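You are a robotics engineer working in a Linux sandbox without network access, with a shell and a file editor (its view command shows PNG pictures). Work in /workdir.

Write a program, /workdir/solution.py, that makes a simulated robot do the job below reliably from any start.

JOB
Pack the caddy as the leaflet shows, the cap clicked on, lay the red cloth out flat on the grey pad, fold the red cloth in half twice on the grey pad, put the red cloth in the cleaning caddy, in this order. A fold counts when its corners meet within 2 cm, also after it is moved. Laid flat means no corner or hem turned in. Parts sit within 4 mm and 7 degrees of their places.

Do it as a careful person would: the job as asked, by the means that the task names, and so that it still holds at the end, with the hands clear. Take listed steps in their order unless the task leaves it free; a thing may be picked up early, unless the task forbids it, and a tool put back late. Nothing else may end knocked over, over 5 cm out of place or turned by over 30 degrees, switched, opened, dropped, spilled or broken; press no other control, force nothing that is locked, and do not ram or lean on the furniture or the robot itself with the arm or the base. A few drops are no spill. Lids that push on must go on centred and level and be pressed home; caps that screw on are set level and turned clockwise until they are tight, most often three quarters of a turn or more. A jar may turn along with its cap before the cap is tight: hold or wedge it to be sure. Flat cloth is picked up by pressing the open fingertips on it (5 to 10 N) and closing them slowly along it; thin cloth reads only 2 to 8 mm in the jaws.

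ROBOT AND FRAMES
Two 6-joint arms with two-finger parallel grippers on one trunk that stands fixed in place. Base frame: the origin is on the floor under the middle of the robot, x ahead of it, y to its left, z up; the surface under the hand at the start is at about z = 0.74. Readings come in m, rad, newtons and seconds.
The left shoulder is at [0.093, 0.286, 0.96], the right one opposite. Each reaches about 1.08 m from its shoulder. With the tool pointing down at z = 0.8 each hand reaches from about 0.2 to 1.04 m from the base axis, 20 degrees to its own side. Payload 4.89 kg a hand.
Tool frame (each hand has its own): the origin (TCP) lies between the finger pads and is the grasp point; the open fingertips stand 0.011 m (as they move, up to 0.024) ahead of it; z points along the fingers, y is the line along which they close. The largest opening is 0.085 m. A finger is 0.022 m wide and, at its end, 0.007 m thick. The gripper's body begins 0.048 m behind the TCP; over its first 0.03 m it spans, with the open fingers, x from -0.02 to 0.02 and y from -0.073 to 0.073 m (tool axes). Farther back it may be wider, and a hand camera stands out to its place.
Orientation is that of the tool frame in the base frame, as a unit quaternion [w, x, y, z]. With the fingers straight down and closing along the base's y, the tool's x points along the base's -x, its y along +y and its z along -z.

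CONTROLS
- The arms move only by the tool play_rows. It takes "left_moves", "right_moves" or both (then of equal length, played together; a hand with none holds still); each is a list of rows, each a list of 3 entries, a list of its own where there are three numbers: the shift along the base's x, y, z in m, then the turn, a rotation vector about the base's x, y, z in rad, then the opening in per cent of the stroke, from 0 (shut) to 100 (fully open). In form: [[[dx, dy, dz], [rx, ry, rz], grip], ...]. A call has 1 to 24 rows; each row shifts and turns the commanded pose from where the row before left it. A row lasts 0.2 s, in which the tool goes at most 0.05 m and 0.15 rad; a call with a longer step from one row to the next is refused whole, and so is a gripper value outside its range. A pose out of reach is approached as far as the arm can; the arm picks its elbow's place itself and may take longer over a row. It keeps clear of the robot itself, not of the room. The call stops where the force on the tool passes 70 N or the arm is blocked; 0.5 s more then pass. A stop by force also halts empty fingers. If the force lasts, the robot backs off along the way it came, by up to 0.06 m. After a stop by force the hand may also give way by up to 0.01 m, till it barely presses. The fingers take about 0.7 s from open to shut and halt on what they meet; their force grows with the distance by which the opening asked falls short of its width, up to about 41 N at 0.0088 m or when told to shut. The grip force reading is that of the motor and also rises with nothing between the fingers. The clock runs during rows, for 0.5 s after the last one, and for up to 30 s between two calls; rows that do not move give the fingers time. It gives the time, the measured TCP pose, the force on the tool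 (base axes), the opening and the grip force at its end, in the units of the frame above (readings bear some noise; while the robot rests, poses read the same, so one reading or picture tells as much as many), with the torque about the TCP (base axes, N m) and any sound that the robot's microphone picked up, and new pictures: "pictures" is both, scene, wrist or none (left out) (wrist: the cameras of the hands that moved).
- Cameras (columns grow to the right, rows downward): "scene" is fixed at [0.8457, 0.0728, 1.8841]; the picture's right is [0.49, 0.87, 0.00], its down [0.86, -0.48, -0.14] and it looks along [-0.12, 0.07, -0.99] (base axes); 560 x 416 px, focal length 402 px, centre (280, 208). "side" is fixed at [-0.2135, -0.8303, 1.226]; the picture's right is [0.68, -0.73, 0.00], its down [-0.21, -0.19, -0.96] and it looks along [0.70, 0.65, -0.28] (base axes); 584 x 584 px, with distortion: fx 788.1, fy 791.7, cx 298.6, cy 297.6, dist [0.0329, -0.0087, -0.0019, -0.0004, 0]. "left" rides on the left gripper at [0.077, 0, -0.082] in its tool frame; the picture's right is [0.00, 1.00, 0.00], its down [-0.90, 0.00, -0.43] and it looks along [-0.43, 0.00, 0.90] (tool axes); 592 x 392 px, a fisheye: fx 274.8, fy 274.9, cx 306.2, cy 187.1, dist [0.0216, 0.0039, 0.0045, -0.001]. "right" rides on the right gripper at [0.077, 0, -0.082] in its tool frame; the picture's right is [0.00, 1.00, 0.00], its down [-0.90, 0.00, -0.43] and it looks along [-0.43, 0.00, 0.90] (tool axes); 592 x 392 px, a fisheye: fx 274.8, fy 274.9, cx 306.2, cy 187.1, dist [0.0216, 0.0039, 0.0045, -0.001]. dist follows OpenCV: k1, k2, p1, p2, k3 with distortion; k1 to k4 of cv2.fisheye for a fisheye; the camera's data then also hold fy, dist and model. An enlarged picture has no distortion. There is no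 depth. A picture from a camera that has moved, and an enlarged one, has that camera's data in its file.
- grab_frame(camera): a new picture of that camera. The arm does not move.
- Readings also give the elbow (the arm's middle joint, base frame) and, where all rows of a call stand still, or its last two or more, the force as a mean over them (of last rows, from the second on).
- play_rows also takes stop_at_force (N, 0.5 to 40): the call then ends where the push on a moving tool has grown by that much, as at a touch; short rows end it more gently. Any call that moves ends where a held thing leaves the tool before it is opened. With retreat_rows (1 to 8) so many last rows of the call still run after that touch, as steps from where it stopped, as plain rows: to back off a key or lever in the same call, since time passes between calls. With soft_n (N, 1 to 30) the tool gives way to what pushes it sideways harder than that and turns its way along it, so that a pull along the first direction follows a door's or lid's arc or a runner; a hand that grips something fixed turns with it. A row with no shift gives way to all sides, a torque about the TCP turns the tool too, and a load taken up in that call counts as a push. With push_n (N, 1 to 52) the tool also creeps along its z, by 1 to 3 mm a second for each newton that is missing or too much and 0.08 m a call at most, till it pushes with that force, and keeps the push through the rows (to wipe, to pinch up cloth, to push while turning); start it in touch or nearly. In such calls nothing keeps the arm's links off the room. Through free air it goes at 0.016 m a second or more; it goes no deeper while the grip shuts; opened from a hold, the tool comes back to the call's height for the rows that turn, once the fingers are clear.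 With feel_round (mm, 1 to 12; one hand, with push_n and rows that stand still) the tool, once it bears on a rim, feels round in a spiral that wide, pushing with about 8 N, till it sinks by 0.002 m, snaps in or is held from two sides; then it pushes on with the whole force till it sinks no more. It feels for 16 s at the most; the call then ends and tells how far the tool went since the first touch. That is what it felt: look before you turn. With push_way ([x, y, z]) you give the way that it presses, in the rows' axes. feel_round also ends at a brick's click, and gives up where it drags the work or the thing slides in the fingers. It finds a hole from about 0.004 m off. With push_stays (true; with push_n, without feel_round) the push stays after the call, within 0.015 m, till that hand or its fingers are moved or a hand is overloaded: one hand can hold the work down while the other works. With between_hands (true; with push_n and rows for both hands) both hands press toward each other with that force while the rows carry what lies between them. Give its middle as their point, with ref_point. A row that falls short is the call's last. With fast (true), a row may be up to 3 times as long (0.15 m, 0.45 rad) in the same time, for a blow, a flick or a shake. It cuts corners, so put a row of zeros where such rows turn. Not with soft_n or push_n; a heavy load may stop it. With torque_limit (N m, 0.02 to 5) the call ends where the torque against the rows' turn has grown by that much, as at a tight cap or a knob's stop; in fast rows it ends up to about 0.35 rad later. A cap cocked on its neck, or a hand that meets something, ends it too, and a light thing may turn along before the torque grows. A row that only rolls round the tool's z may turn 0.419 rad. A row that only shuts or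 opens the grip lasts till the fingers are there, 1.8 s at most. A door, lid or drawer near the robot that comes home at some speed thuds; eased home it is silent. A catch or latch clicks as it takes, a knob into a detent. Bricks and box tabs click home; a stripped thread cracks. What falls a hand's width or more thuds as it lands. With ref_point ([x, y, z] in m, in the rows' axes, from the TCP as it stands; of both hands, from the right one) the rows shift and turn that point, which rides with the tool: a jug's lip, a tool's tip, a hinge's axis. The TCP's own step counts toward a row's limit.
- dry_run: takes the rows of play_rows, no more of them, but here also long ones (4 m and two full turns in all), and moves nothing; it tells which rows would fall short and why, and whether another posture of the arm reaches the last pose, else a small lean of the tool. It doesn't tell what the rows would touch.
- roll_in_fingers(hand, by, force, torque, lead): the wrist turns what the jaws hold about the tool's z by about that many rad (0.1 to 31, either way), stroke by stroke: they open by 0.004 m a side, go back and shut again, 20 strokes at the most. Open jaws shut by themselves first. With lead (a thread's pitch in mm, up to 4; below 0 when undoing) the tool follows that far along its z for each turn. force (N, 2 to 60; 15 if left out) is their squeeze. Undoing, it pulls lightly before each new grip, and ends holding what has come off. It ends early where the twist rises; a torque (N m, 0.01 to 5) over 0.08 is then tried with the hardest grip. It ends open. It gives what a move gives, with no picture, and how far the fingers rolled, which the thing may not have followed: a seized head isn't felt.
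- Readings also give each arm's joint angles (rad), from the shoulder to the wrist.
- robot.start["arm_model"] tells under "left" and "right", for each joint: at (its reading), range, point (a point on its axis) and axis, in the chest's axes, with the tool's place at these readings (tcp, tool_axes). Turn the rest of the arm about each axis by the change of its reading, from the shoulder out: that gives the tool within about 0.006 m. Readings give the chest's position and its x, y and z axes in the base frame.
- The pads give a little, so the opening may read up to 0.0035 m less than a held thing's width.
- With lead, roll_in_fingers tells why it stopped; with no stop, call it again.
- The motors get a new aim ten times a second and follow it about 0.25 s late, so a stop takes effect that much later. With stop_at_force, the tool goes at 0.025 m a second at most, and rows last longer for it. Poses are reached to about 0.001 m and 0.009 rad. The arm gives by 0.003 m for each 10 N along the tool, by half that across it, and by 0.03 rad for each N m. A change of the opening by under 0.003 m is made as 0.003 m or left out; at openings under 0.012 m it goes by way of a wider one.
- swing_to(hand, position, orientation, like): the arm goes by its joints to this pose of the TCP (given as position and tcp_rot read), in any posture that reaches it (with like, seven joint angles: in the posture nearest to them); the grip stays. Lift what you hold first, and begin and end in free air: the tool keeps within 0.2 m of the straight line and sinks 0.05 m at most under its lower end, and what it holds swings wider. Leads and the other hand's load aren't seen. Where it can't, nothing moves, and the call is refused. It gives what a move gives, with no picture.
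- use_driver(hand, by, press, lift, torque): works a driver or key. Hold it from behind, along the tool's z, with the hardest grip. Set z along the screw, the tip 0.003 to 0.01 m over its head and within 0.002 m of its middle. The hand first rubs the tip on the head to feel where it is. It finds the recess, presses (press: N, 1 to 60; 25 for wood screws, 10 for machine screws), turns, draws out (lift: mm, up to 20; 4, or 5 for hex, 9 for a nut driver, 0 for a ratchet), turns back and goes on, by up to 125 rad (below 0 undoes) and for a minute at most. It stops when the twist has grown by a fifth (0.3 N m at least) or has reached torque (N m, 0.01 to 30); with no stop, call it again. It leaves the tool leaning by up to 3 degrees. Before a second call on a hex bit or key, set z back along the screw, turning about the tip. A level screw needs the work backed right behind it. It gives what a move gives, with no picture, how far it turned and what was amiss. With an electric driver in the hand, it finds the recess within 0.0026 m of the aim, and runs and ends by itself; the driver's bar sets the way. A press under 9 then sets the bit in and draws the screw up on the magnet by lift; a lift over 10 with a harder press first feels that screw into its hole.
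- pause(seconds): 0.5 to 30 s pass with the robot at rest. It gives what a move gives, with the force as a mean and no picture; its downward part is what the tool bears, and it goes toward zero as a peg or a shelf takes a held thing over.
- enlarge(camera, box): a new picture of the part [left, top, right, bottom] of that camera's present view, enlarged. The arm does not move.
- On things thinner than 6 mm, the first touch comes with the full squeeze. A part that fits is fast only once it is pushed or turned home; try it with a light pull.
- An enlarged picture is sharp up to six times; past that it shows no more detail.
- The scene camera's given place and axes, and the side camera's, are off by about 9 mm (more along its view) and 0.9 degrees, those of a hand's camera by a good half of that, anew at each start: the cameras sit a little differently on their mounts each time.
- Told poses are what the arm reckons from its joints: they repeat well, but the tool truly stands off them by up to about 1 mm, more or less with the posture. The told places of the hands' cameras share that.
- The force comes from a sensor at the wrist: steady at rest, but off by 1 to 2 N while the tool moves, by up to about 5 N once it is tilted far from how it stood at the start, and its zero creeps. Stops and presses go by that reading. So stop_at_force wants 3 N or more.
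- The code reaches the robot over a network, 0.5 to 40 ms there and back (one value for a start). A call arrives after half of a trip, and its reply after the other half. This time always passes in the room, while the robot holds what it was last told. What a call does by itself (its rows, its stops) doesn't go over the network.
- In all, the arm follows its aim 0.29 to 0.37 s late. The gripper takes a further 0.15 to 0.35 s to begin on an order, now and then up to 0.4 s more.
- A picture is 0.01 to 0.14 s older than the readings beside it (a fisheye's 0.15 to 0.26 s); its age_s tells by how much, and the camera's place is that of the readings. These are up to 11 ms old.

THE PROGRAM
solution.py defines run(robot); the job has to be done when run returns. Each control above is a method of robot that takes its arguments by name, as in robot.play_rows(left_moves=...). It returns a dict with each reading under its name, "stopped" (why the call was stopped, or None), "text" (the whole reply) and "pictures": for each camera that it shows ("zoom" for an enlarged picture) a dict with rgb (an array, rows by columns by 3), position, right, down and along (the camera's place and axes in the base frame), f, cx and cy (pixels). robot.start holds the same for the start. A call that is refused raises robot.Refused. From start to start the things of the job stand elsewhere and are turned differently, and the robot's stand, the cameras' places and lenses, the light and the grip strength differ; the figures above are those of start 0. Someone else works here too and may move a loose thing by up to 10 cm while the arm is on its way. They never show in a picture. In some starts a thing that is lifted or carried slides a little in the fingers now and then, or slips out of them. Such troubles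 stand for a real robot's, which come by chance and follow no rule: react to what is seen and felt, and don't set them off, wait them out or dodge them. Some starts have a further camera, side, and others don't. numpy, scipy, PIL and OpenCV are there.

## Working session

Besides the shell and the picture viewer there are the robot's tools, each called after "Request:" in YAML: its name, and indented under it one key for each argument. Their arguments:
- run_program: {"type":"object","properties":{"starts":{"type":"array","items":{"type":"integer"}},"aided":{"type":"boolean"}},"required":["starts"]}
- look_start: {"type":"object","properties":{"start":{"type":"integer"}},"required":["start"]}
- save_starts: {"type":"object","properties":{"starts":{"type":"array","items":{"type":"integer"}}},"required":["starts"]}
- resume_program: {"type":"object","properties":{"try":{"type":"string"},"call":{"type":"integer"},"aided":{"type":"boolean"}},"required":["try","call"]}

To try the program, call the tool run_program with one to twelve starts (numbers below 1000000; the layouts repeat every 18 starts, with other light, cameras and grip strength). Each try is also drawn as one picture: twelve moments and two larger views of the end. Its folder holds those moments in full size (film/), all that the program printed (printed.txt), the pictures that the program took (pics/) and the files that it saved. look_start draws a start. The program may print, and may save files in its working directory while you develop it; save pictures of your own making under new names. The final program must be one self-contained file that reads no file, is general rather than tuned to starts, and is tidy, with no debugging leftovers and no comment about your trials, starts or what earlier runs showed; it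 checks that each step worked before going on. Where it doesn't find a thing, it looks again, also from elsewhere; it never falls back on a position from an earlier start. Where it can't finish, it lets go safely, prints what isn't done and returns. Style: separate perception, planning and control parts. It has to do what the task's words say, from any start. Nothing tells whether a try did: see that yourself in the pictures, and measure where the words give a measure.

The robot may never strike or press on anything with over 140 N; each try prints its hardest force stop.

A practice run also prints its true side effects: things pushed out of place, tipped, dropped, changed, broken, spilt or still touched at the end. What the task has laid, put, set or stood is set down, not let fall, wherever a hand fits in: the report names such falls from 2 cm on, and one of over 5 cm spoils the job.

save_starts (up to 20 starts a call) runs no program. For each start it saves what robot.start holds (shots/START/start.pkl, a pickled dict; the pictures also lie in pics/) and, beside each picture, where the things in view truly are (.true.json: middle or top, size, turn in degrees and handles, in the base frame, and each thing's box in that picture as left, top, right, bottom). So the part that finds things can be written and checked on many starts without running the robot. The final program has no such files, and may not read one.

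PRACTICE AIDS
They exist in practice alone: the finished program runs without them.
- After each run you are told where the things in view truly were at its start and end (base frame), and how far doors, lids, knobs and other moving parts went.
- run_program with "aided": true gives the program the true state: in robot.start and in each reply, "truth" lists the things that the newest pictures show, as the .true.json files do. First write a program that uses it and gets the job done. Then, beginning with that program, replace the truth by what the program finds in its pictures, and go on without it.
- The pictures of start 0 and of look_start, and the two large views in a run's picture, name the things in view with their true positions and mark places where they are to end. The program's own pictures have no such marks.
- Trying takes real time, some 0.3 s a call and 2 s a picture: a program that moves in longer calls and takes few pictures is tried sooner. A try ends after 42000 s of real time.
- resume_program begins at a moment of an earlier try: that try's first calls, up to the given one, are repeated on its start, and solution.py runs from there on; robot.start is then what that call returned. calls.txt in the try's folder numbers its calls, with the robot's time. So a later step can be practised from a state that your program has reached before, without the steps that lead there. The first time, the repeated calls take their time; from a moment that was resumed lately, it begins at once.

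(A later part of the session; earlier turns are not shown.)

View /workdir/v/a.png

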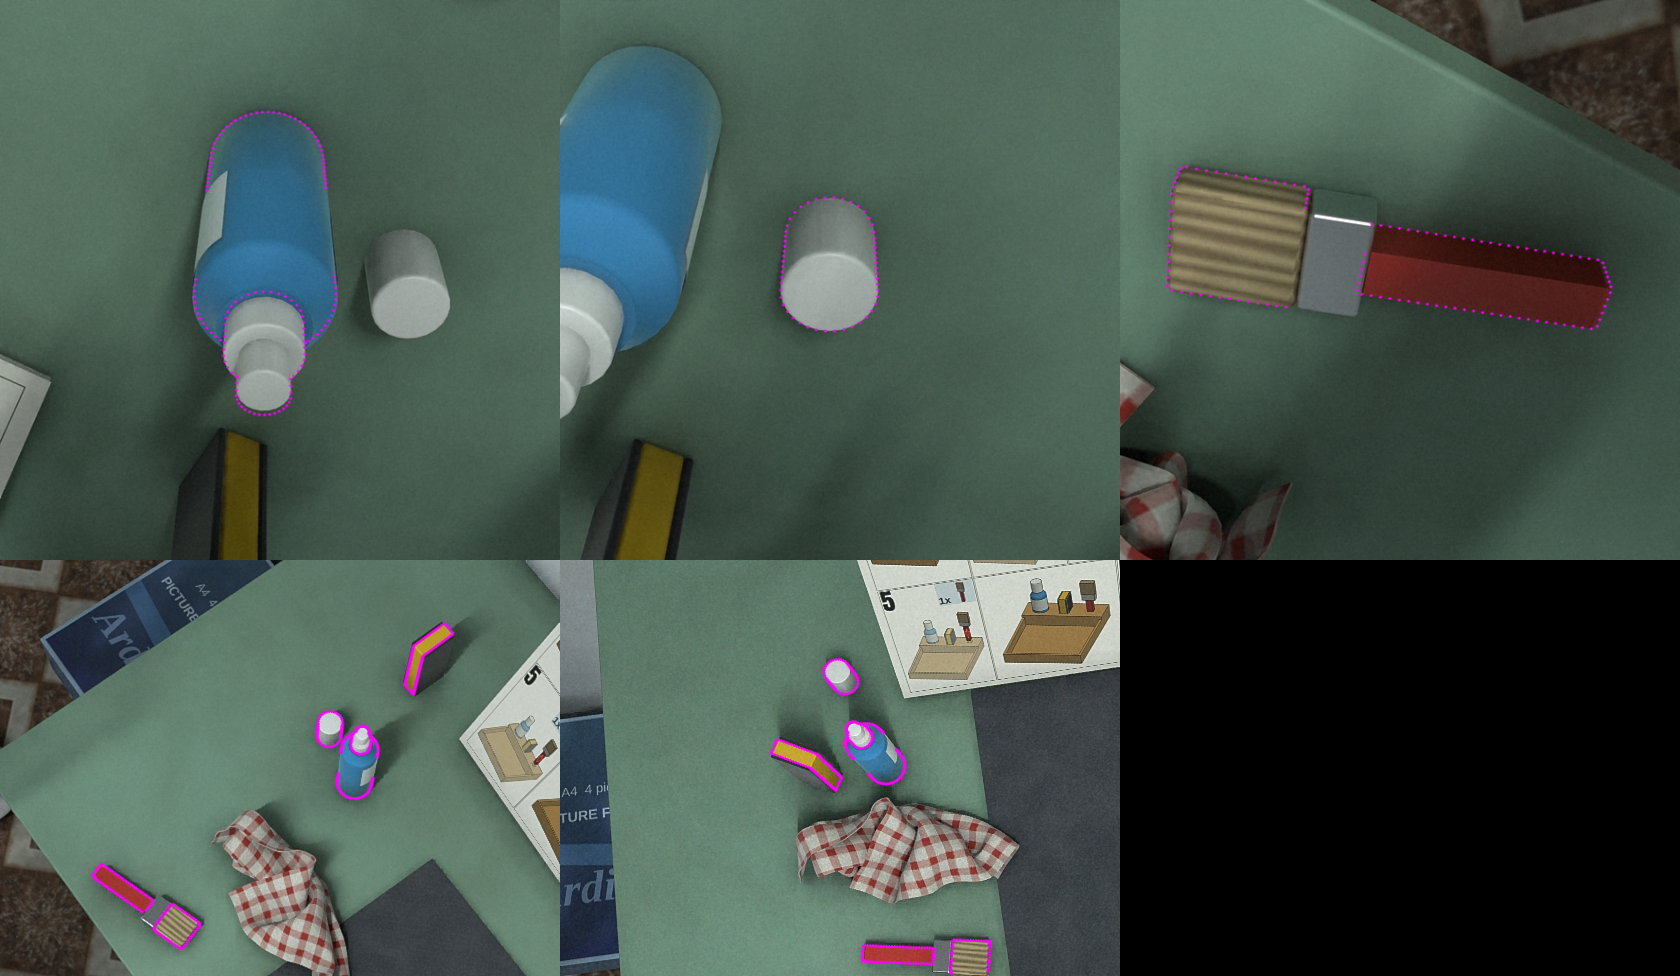

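```bash
cd /workdir; ls; ls dev dev/src runs; wc -l dev/src/*.py; cat dev/src/00_head.py dev/src/10_geom.py dev/src/20_camera.py
```

```text
dev
pics
runs
shots
solution.py
start0
v
dev:
build.py
dbg.py
e1.py
e2.py
e3.py
e4.py
e5.py
e6.py
lib.py
mont.py
src
t
t_cal.py
t_col.py
t_meas.py
t_parts.py
tools.py
x_cloth.py

dev/src:
00_head.py
10_geom.py
20_camera.py
25_edges.py
30_fixtures.py
35_parts.py
50_kin.py
70_ctl.py

runs:
002_start1
003_start1
004_start1
005_start0
005_start3
005_start4
005_start9
006_start0
007_start0
008_start1
008_start11
008_start18
008_start22
008_start35
008_start5
   19 dev/src/00_head.py
   69 dev/src/10_geom.py
  180 dev/src/20_camera.py
  137 dev/src/25_edges.py
  164 dev/src/30_fixtures.py
  229 dev/src/35_parts.py
  107 dev/src/50_kin.py
   83 dev/src/70_ctl.py
  988 total
"""Pack the cleaning caddy, then spread, fold and stow the red cloth."""

import itertools
import math

import cv2
import numpy as np
from scipy import ndimage
from scipy.spatial import ConvexHull
from scipy.spatial.distance import cdist
from scipy.spatial.transform import Rotation

HANDS = ("left", "right")
STROKE = 0.085
UP = np.array([0.0, 0.0, 1.0])


class Trouble(Exception):
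    """A step cannot go on as planned."""
# ======================================================================================
# Geometry
# ======================================================================================

def unit(v):
    v = np.asarray(v, float)
    return v / max(np.linalg.norm(v), 1e-12)


def turn(vector):
    """Rotation matrix of a rotation vector."""
    return cv2.Rodrigues(np.asarray(vector, float))[0]


def turn_between(a, b):
    """Rotation vector, in base axes, that takes orientation a to orientation b."""
    return Rotation.from_matrix(b @ a.T).as_rotvec()


def wrap(angle, period=2 * math.pi):
    return (angle + period / 2) % period - period / 2


def heading(angle):
    return np.array([math.cos(angle), math.sin(angle), 0.0])


def bearing(v):
    return math.atan2(v[1], v[0])


def at_height(point, z):
    return np.array([point[0], point[1], z], float)


def tool_axes(yaw=0.0, lean=0.0):
    """Fingers down and closing across the heading yaw, leaning toward it by lean."""
    return turn(UP * yaw) @ turn([0.0, -lean, 0.0]) @ np.diag([-1.0, 1.0, -1.0])


class Pose:
    """A position p and an orientation R."""

    def __init__(self, p, R=None):
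        self.p = np.array(p, float)
        self.R = np.eye(3) if R is None else np.array(R, float)

    def __matmul__(self, other):
        return Pose(self.p + self.R @ other.p, self.R @ other.R)

    def inverse(self):
        return Pose(-self.R.T @ self.p, self.R.T)

    def apply(self, points):
        return np.asarray(points, float) @ self.R.T + self.p

    def shifted(self, shift):
        return Pose(self.p + shift, self.R)

    def raised(self, height):
        return self.shifted(UP * height)

    def nudged(self, change):
        """Shifted by change[:3] and turned by change[3:], both in the parent's axes."""
        return Pose(self.p + change[:3], turn(change[3:6]) @ self.R)

    def toward(self, other, part):
        return Pose(self.p + part * (other.p - self.p),
                    turn(part * turn_between(self.R, other.R)) @ self.R)
# ======================================================================================
# Perception: cameras and colours
# ======================================================================================

TABLE_COLOUR = np.array([0.775, 1.0, 0.865], np.float32)


def colour_gains(rgb):
    """Channel gains that take a camera's colour cast out, judged by the green table."""
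    pixels = cv2.blur(rgb, (5, 5)).reshape(-1, 3).astype(float) + 1
    green = pixels[(pixels[:, 1] > 1.13 * pixels[:, 0]) & (pixels[:, 1] > 1.04 * pixels[:, 2])
                   & (pixels[:, 1] > 25)]
    if len(green) < 500:
        return np.ones(3, np.float32)
    return (TABLE_COLOUR / np.median(green / green[:, 1:2], axis=0)).astype(np.float32)


class Lens:
    """Maps between pixels and rays in the camera's own axes."""

    def __init__(self, picture):
        self.f = np.array([picture["f"], picture.get("fy", picture["f"])], float)
        self.centre = np.array([picture["cx"], picture["cy"]], float) - 0.5
        self.fisheye = picture.get("model") == "fisheye"
        self.dist = np.asarray(picture.get("dist", np.zeros(5)), float)
        self.size = np.array(picture["rgb"].shape[1::-1])

    def pixels(self, local):
        x, y, z = local[..., 0], local[..., 1], local[..., 2]
        k = self.dist
        if self.fisheye:
            r = np.maximum(np.hypot(x, y), 1e-9)
            a = np.arctan2(r, z)
            s = a * a
            scale = a * (1 + s * (k[0] + s * (k[1] + s * (k[2] + s * k[3])))) / r
            u, v = x * scale, y * scale
        else:
            z = np.maximum(z, 1e-4)
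            u, v = x / z, y / z
            if k.any():
                s = np.minimum(u * u + v * v, 1.0)
                radial = 1 + s * (k[0] + s * (k[1] + s * k[4]))
                u, v = (u * radial + 2 * k[2] * u * v + k[3] * (s + 2 * u * u),
                        v * radial + 2 * k[3] * u * v + k[2] * (s + 2 * v * v))
        return np.stack([u, v], -1) * self.f + self.centre

    def rays(self, pixels):
        pixels = np.asarray(pixels, float)
        flat = np.ascontiguousarray(pixels.reshape(-1, 1, 2))
        K = np.array([[self.f[0], 0, self.centre[0]], [0, self.f[1], self.centre[1]], [0, 0, 1]])
        undistort = cv2.fisheye.undistortPoints if self.fisheye else cv2.undistortPoints
        rays = np.column_stack([undistort(flat, K, self.dist)[:, 0], np.ones(len(flat))])
        rays /= np.linalg.norm(rays, axis=1, keepdims=True)
        return rays.reshape(pixels.shape[:-1] + (3,))


def told_pose(picture):
    axes = np.column_stack([picture["right"], picture["down"], picture["along"]])
    return Pose(picture["position"], Rotation.from_matrix(axes).as_matrix())


class Camera:
    """What is known of one camera: its lens, its colour cast and how it sits on its mount."""

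    def __init__(self, name, picture, tool=None):
        self.name = name
        self.lens = Lens(picture)
        self.gains = colour_gains(picture["rgb"])
        self.mount = told_pose(picture) if tool is None else tool.inverse() @ told_pose(picture)
        self.correction = Pose(np.zeros(3))


class View:
    """One picture, with the balls of the arms that may hide things in it."""

    def __init__(self, camera, picture, blockers=None):
        self.camera = camera
        self.lens = Lens(picture)
        self.told = told_pose(picture)
        self.rgb = picture["rgb"].astype(np.float32) * camera.gains
        self.blockers = np.zeros((0, 4)) if blockers is None else blockers
        self._colours = None

    @property
    def pose(self):
        return self.told @ self.camera.correction

    @property
    def colours(self):
        if self._colours is None:
            self._colours = Colours(cv2.GaussianBlur(self.rgb, (0, 0), 1.0))
        return self._colours

    def project(self, points):
        pose = self.pose
        return self.lens.pixels((np.asarray(points, float) - pose.p) @ pose.R)

    def rays(self, pixels):
        return self.lens.rays(pixels) @ self.pose.R.T

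    def on_level(self, pixels, z):
        """Where the pixels' rays meet the level plane at height z."""
        rays, eye = self.rays(pixels), self.pose.p
        return eye + rays * ((z - eye[2]) / np.minimum(rays[..., 2], -1e-3))[..., None]

    def pixel_size(self, point):
        return np.linalg.norm(point - self.pose.p) / self.lens.f[0]

    def frames(self, points, margin=2.0):
        px = self.project(points)
        inside = ((px > margin) & (px < self.lens.size - 1 - margin)).all(-1)
        if self.lens.fisheye:
            inside &= np.linalg.norm(px - self.lens.centre, axis=-1) < 1.03 * self.lens.f[0]
        return inside

    def shows(self, points, margin=2.0):
        """Which of the points lie in the picture and not behind an arm."""
        points = np.asarray(points, float)
        eye = self.pose.p
        reach = np.linalg.norm(points - eye, axis=1)
        balls = self.blockers[:, :3] - eye
        along = (points - eye) / reach[:, None] @ balls.T
        hit = (((balls ** 2).sum(1) - along ** 2 < self.blockers[:, 3] ** 2)
               & (along > 0) & (along < reach[:, None]))
        return self.frames(points, margin) & ~hit.any(1)

    def sample(self, pixels, image=None):
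        """The picture's values at a two-dimensional array of pixels."""
        pixels = np.asarray(pixels, np.float32)
        return cv2.remap(self.rgb if image is None else image, pixels[..., 0], pixels[..., 1],
                         cv2.INTER_LINEAR)


class Colours:
    """Masks of the colours that occur, by hue alone where that tells them apart."""

    def __init__(self, rgb):
        logs = np.log(rgb + 2.0)
        red, blue = logs[..., 0] - logs[..., 1], logs[..., 2] - logs[..., 1]
        self.level = rgb.mean(-1)
        self.redness = red
        self.green = (red < -0.15) & (red > -0.5) & (blue < -0.05) & (blue > -0.3)
        self.blue = (blue > 0.12) & (red < -0.35)
        self.yellow = (blue < -0.85) & (red > 0.0)
        self.wood = (red > 0.06) & (red < 0.5) & (blue < -0.22) & (blue > -0.85)
        self.red = (red > 0.6) & (blue > -0.3)
        self.pink = (red > 0.17) & (blue > -0.2)
        self.grey = (np.abs(red + 0.01) < 0.13) & (blue > -0.11) & (blue < 0.25)
        ground = np.median(self.level[self.green]) if self.green.sum() > 50 else self.level.mean()
        self.white = self.grey & (self.level > 1.05 * ground)
        self.dark = self.grey & ~self.white


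class Plan:
    """A square grid on a level plane, onto which pictures are laid as seen from above."""

    def __init__(self, centre, size, step):
        counts = np.round(np.broadcast_to(size, 2) / step).astype(int)
        self.step, self.z = step, centre[2]
        self.origin = np.array(centre[:2]) - (counts - 1) * step / 2
        self.cells = np.stack(np.meshgrid(np.arange(counts[0]), np.arange(counts[1])), -1)
        self.points = self.point(self.cells)

    def point(self, cells):
        flat = self.origin + np.asarray(cells, float) * self.step
        return np.concatenate([flat, np.full(flat.shape[:-1] + (1,), self.z)], -1)

    def cell(self, points):
        return (np.asarray(points)[..., :2] - self.origin) / self.step

    def picture(self, view):
        blur = 0.4 * self.step / view.pixel_size(self.points.mean((0, 1)))
        image = cv2.GaussianBlur(view.rgb, (0, 0), blur) if blur > 0.4 else view.rgb
        return view.sample(view.project(self.points), image)

    def seen(self, view):
        """Mask of the cells that the view shows."""
        coarse = self.points[::6, ::6]
        shown = view.shows(coarse.reshape(-1, 3)).reshape(coarse.shape[:2])
        return np.repeat(np.repeat(shown, 6, 0), 6, 1)[:self.points.shape[0], :self.points.shape[1]]
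```

```bash
cd /workdir; cat dev/src/25_edges.py dev/src/30_fixtures.py
```

```text
# ======================================================================================
# Perception: fitting models to the edges in pictures
# ======================================================================================

EDGE_DOUBT = 0.001
NOT_GREEN = (0.45, -1.0, 0.55)
BRIGHT = (0.4, 0.35, 0.25)
WOODEN = (1.0, -0.6, -0.4)
BLUISH = (-0.5, -0.5, 1.0)
YELLOWISH = (0.7, 0.3, -1.0)
REDDISH = (1.0, -0.8, -0.2)
WHITISH = (0.7, -0.2, 0.5)


class Edges:
    """Points on a model's edges, the way out across each, and the tint that falls off there."""

    def __init__(self, points=(), along=(), outward=(), tint=BRIGHT):
        self.points = np.reshape(points, (-1, 3))
        self.along, self.outward, self.tint = (
            np.broadcast_to(np.reshape(a, (-1, 3)), self.points.shape) if len(self.points)
            else self.points for a in (along, outward, tint))

    def __add__(self, other):
        return Edges(*(np.vstack([getattr(self, k), getattr(other, k)])
                       for k in ("points", "along", "outward", "tint")))

    def only(self, keep):
        return Edges(self.points[keep], self.along[keep], self.outward[keep], self.tint[keep])

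    @staticmethod
    def line(a, b, outward, tint, spacing=0.004, trim=0.002):
        a, b = np.array(a, float), np.array(b, float)
        way = unit(b - a)
        count = max(2, int(np.linalg.norm(b - a) / spacing))
        return Edges(np.linspace(a + trim * way, b - trim * way, count), way, outward, tint)

    @staticmethod
    def ring(centre, radius, tint, count=36, inward=False):
        angles = np.arange(count) * 2 * math.pi / count
        radial = np.column_stack([np.cos(angles), np.sin(angles), np.zeros(count)])
        return Edges(centre + radius * radial, np.cross(UP, radial),
                     -radial if inward else radial, tint)

    @staticmethod
    def frame(centre, size, tint, spacing=0.004, inward=False):
        """The four sides of a level rectangle."""
        edges = Edges()
        for outward in np.array([[1.0, 0, 0], [0, 1.0, 0], [-1.0, 0, 0], [0, -1.0, 0]]):
            half = np.append(size, 0.0) / 2
            middle, side = centre + outward * half, np.cross(UP, outward) * half
            edges += Edges.line(middle - side, middle + side, -outward if inward else outward,
                                tint, spacing)
        return edges


class Matches:
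    """Where a model's edge points were found in one view."""

    def __init__(self, view, pose, edges, reach):
        self.view = view
        pixel = view.pixel_size(pose.p)
        span = int(np.clip(reach / pixel, 3, 60))
        edges = edges.only(view.shows(pose.apply(edges.points), 4))
        self.tried = len(edges.points)
        self.points, self.found, self.normals = np.zeros((0, 3)), np.zeros((0, 2)), np.zeros((0, 2))
        self.pixel = pixel
        if not self.tried:
            return
        px = view.project(pose.apply(edges.points))
        along = view.project(pose.apply(edges.points + 1e-4 * edges.along)) - px
        out = view.project(pose.apply(edges.points + 1e-4 * edges.outward)) - px
        along /= np.linalg.norm(along, axis=1, keepdims=True) + 1e-12
        normals = np.column_stack([along[:, 1], -along[:, 0]])
        normals *= np.sign((normals * out).sum(1))[:, None]
        steps = np.arange(-span - 3, span + 4)
        line = px[:, None] + steps[None, :, None] * normals[:, None]
        profile = sum(view.sample(line + s * along[:, None]) for s in (-2, -1, 0, 1, 2)) / 5
        tint = (profile * edges.tint[:, None]).sum(-1)
        fall = -ndimage.gaussian_filter1d(tint, 1.2, axis=1, order=1)
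        favour = 1 - 0.4 * (steps / (span + 3)) ** 2
        best = np.argmax((fall * favour)[:, 3:-3], axis=1) + 3
        rows = np.arange(len(best))
        before, peak, after = (fall[rows, best + k] for k in (-1, 0, 1))
        level = profile.mean(-1)[rows, best] + 8
        good = (peak >= before) & (peak >= after) & (peak > 0.012 * level)
        offset = steps[best] + 0.5 * (before - after) / np.minimum(before - 2 * peak + after, -1e-6)
        self.points = edges.points[good]
        self.found = (px + offset[:, None] * normals)[good]
        self.normals = normals[good]

    def misses(self, pose, eye=None):
        """How far (m) each point of the model at this pose lies from its edge in the picture."""
        eye = eye or self.view.pose
        px = self.view.lens.pixels((pose.apply(self.points) - eye.p) @ eye.R)
        return ((px - self.found) * self.normals).sum(1) * self.pixel


def solve(misses, doubt, start, scale):
    """Gauss-Newton steps on the misses (m), which count less beyond scale; x is 0 within doubt."""
    x = np.array(start, float)
    for _ in range(4):
        r = misses(x)
        J = np.column_stack([(misses(x + 1e-5 * e) - r) / 1e-5 for e in np.eye(len(x))])
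        step = np.zeros(len(x))
        for _ in range(5):
            weight = 1 / (1 + ((r + J @ step) / scale) ** 2) ** 2 / EDGE_DOUBT ** 2
            step = np.linalg.solve(J.T @ (J * weight[:, None]) + np.diag(doubt ** -2.0),
                                   -J.T @ (weight * r) - x / doubt ** 2)
        x += step
        if np.abs(step).max() < 5e-5:
            break
    return x


def fit_pose(model, pose, views, doubt, reaches=(0.008, 0.004, 0.002), axes=np.eye(3)):
    """Moves the model onto its edges, within doubt (m and rad, along the given axes).

    Returns the pose and the share of the edge points in view that then fit."""
    doubt = np.array(doubt, float)
    free = np.flatnonzero(doubt)
    embed = np.kron(np.eye(2), axes)[:, free]
    x = np.zeros(len(free))

    def placed(change):
        return pose.nudged(embed @ change)

    matches = []
    for reach in reaches:
        now = placed(x)
        matches = [Matches(v, now, model.edges(now.inverse().apply(v.pose.p)), reach) for v in views]
        if sum(len(m.points) for m in matches) < 8:
            return now, 0.0
        x = solve(lambda c: np.concatenate([m.misses(placed(c)) for m in matches]),
                  doubt[free], x, 0.5 * reach)
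    fitting = sum((np.abs(m.misses(placed(x))) < 0.0004 + 0.6 * m.pixel).sum() for m in matches)
    return placed(x), fitting / sum(m.tried for m in matches)
# ======================================================================================
# Perception: the pad, the caddy and the leaflet
# ======================================================================================

TABLE_HEIGHT = 0.74
WORK_AREA = ((0.9, 0.0, TABLE_HEIGHT), (0.9, 1.7))


def best_rectangle(plan, inside, around, size, yaws):
    """The level pose of a rectangle that is full of one mask and ringed by another."""
    reach = int(np.hypot(*size) / 2 / plan.step) + 8
    grid = np.stack(np.meshgrid(*[np.arange(-reach, reach + 1)] * 2), -1) * plan.step
    best = (-1.0, None)
    for yaw in yaws:
        beyond = (np.abs(grid @ turn(UP * yaw)[:2, :2]) - np.array(size) / 2).max(-1)
        body, ring = beyond < 0, (beyond > 0) & (beyond < 0.015)
        score = sum(share * cv2.filter2D(mask.astype(np.float32), -1,
                                         (kernel / kernel.sum()).astype(np.float32),
                                         borderType=cv2.BORDER_CONSTANT)
                    for share, mask, kernel in ((0.6, inside, body), (0.4, around, ring)))
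        _, top, _, cell = cv2.minMaxLoc(score)
        if top > best[0]:
            best = (top, Pose(plan.point(cell), turn(UP * yaw)))
    return best


class Pad:
    """The grey pad; its frame lies in the middle of its top."""

    SIDE, THICKNESS = 0.356, 0.004

    @classmethod
    def edges(cls, eye):
        edges = Edges.frame(np.zeros(3), [cls.SIDE] * 2, NOT_GREEN, 0.008)
        flank_shows = ((eye - edges.points) * edges.outward).sum(1) > 0
        edges.points[flank_shows, 2] = -cls.THICKNESS
        return edges

    @classmethod
    def spot(cls, view):
        plan = Plan(*WORK_AREA, 0.005)
        colours = Colours(plan.picture(view))
        score, pose = best_rectangle(plan, colours.dark & plan.seen(view), colours.green,
                                     [cls.SIDE] * 2, np.radians(np.arange(-45, 45, 3)))
        return pose.raised(cls.THICKNESS) if score > 0.6 else None


def calibrate(pad, views, pad_doubt):
    """Fits the pad's pose, and the way each camera sits on its mount, to views of the pad.

    Returns the pose and, for each view, the share of the pad's outline that fits."""
    cameras = list({v.camera.name: v.camera for v in views}.values())
    before = {c.name: c.correction for c in cameras}
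    doubt = np.concatenate([pad_doubt * np.array([1, 1, 0.2, 4])] + [
        [0.004] * 3 + [0.008] * 3 if c.name in HANDS else [0.01] * 3 + [0.02] * 3 for c in cameras])

    def unpack(x):
        return (pad.nudged(np.array([x[0], x[1], x[2], 0, 0, x[3]])),
                {c.name: before[c.name].nudged(x[4 + 6 * i:10 + 6 * i])
                 for i, c in enumerate(cameras)})

    def misses(x):
        pose, corrections = unpack(x)
        return np.concatenate([m.misses(pose, m.view.told @ corrections[m.view.camera.name])
                               for m in matches])

    x, pose = np.zeros(len(doubt)), pad
    for reach in (0.022, 0.014, 0.008, 0.004, 0.003):
        matches = [Matches(v, pose, Pad.edges(pose.inverse().apply(v.pose.p)), reach) for v in views]
        x = solve(misses, doubt, x, 0.4 * reach)
        pose, corrections = unpack(x)
        for camera in cameras:
            camera.correction = corrections[camera.name]
    return pose, [(np.abs(m.misses(pose)) < 0.0012).sum() / max(m.tried, 1) for m in matches]


def aim_camera(view, seen, true):
    """Turns the view's camera on its mount so that what it saw at one point lies at another."""
    a, b = (unit(view.pose.inverse().apply(p)) for p in (seen, true))
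    view.camera.correction = view.camera.correction @ Pose(np.zeros(3), turn(np.cross(a, b)))


class Box:
    """An obstacle."""

    def __init__(self, pose, size):
        self.pose, self.half = pose, np.array(size, float) / 2

    def distances(self, points):
        beyond = np.abs((points - self.pose.p) @ self.pose.R) - self.half
        return np.linalg.norm(np.maximum(beyond, 0), axis=-1) + np.minimum(beyond.max(-1), 0)


class Caddy:
    """The caddy; its frame lies under its middle, with x toward the block of sockets."""

    SIZE, BLOCK, HEIGHT = (0.28, 0.224), 0.07, 0.042
    WALL, WALL_HEIGHT, FLOOR = 0.007, 0.028, 0.006
    TRAY_MIDDLE = np.array([-0.031, 0.0, FLOOR])
    ROUND_SOCKET = np.array([0.105, 0.068, HEIGHT])
    WIDE_SOCKET = np.array([0.105, -0.003, HEIGHT])
    SMALL_SOCKET = np.array([0.105, -0.072, HEIGHT])

    @classmethod
    def edges(cls, eye):
        edges = (Edges.ring(cls.ROUND_SOCKET, 0.022, BRIGHT, inward=True)
                 + Edges.frame(cls.WIDE_SOCKET, (0.047, 0.027), BRIGHT, 0.003, inward=True)
                 + Edges.frame(cls.SMALL_SOCKET, (0.018, 0.018), BRIGHT, 0.002, inward=True))
        top = Edges.frame(np.array([0.105, 0.0, cls.HEIGHT]), (cls.BLOCK, cls.SIZE[1]), WOODEN)
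        top = top.only((top.outward[:, 0] > -0.5) & (((eye - top.points) * top.outward).sum(1) < 0))
        foot = Edges.frame(np.zeros(3), cls.SIZE, WOODEN, 0.008)
        return edges + top + foot.only(((eye - foot.points) * foot.outward).sum(1) > 0.02)

    @classmethod
    def spot(cls, view, table):
        plan = Plan(at_height(WORK_AREA[0], table + 0.025), WORK_AREA[1], 0.005)
        colours = Colours(plan.picture(view))
        score, pose = best_rectangle(plan, colours.wood, ~colours.wood, cls.SIZE,
                                     np.radians(np.arange(-90, 90, 4)))
        if score < 0.65:
            return None
        guesses = [Pose(at_height(pose.p, table), pose.R @ turn(UP * a)) for a in (0, math.pi)]
        return max((cls.refine(g, [view], 0.02) for g in guesses), key=lambda fit: fit[1])[0]

    @classmethod
    def refine(cls, pose, views, reach=0.005):
        return fit_pose(cls, pose, views, [reach, reach, 0.0007, 0, 0, 4 * reach],
                        [r for r in (0.02, 0.01, 0.005, 0.0025, 0.0015) if r <= reach])

    @classmethod
    def boxes(cls, pose):
        (length, width), wall, high = cls.SIZE, cls.WALL, cls.WALL_HEIGHT
        shapes = [((0.105, 0, cls.HEIGHT / 2), (cls.BLOCK, width, cls.HEIGHT)),
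                  ((0, 0, cls.FLOOR / 2), (length, width, cls.FLOOR)),
                  (((wall - length) / 2, 0, high / 2), (wall, width, high)),
                  ((0, (width - wall) / 2, high / 2), (length, wall, high)),
                  ((0, (wall - width) / 2, high / 2), (length, wall, high))]
        return [Box(pose @ Pose(middle), size) for middle, size in shapes]


def spot_leaflet(view, pad):
    """A box round the leaflet, which leans back from its lower edge behind the pad."""
    plan = Plan(pad.apply([0.3, 0.0, -Pad.THICKNESS]), (0.4, 1.1), 0.004)
    colours = Colours(plan.picture(view))
    white = colours.grey & (colours.level > 1.45 * np.median(colours.level[colours.green]))
    white = cv2.morphologyEx(white.astype(np.uint8), cv2.MORPH_CLOSE, np.ones((3, 3)))
    labels, count = ndimage.label(white)
    sizes = np.bincount(labels.ravel(), minlength=2)[1:]
    foot, yaw, width = pad.apply([Pad.SIDE / 2, 0.0, 0.0]), 0.0, 0.7
    if count and sizes.max() * plan.step ** 2 > 0.01:
        sheet = labels == 1 + sizes.argmax()
        rows = np.flatnonzero(sheet.any(1))
        front = plan.point(np.column_stack([sheet[rows].argmax(1), rows]))
        best = 0
        for angle in np.radians(np.arange(-35, 36, 1.0)):
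            depth = front @ heading(angle)
            near = depth < np.sort(depth)[4] + 0.007
            if near.sum() > max(best, 40):
                best, side = near.sum(), front[near] @ heading(angle + math.pi / 2)
                foot = (np.sort(depth)[4] * heading(angle)
                        + (side.min() + side.max()) / 2 * heading(angle + math.pi / 2))
                yaw, width = angle, np.ptp(side) + 0.02
    leaning = Pose(at_height(foot, plan.z), turn(UP * yaw) @ turn([0.0, 0.55, 0.0]))
    return Box(leaning @ Pose([0.05, 0.0, 0.16]), (0.1, width, 0.38))
```

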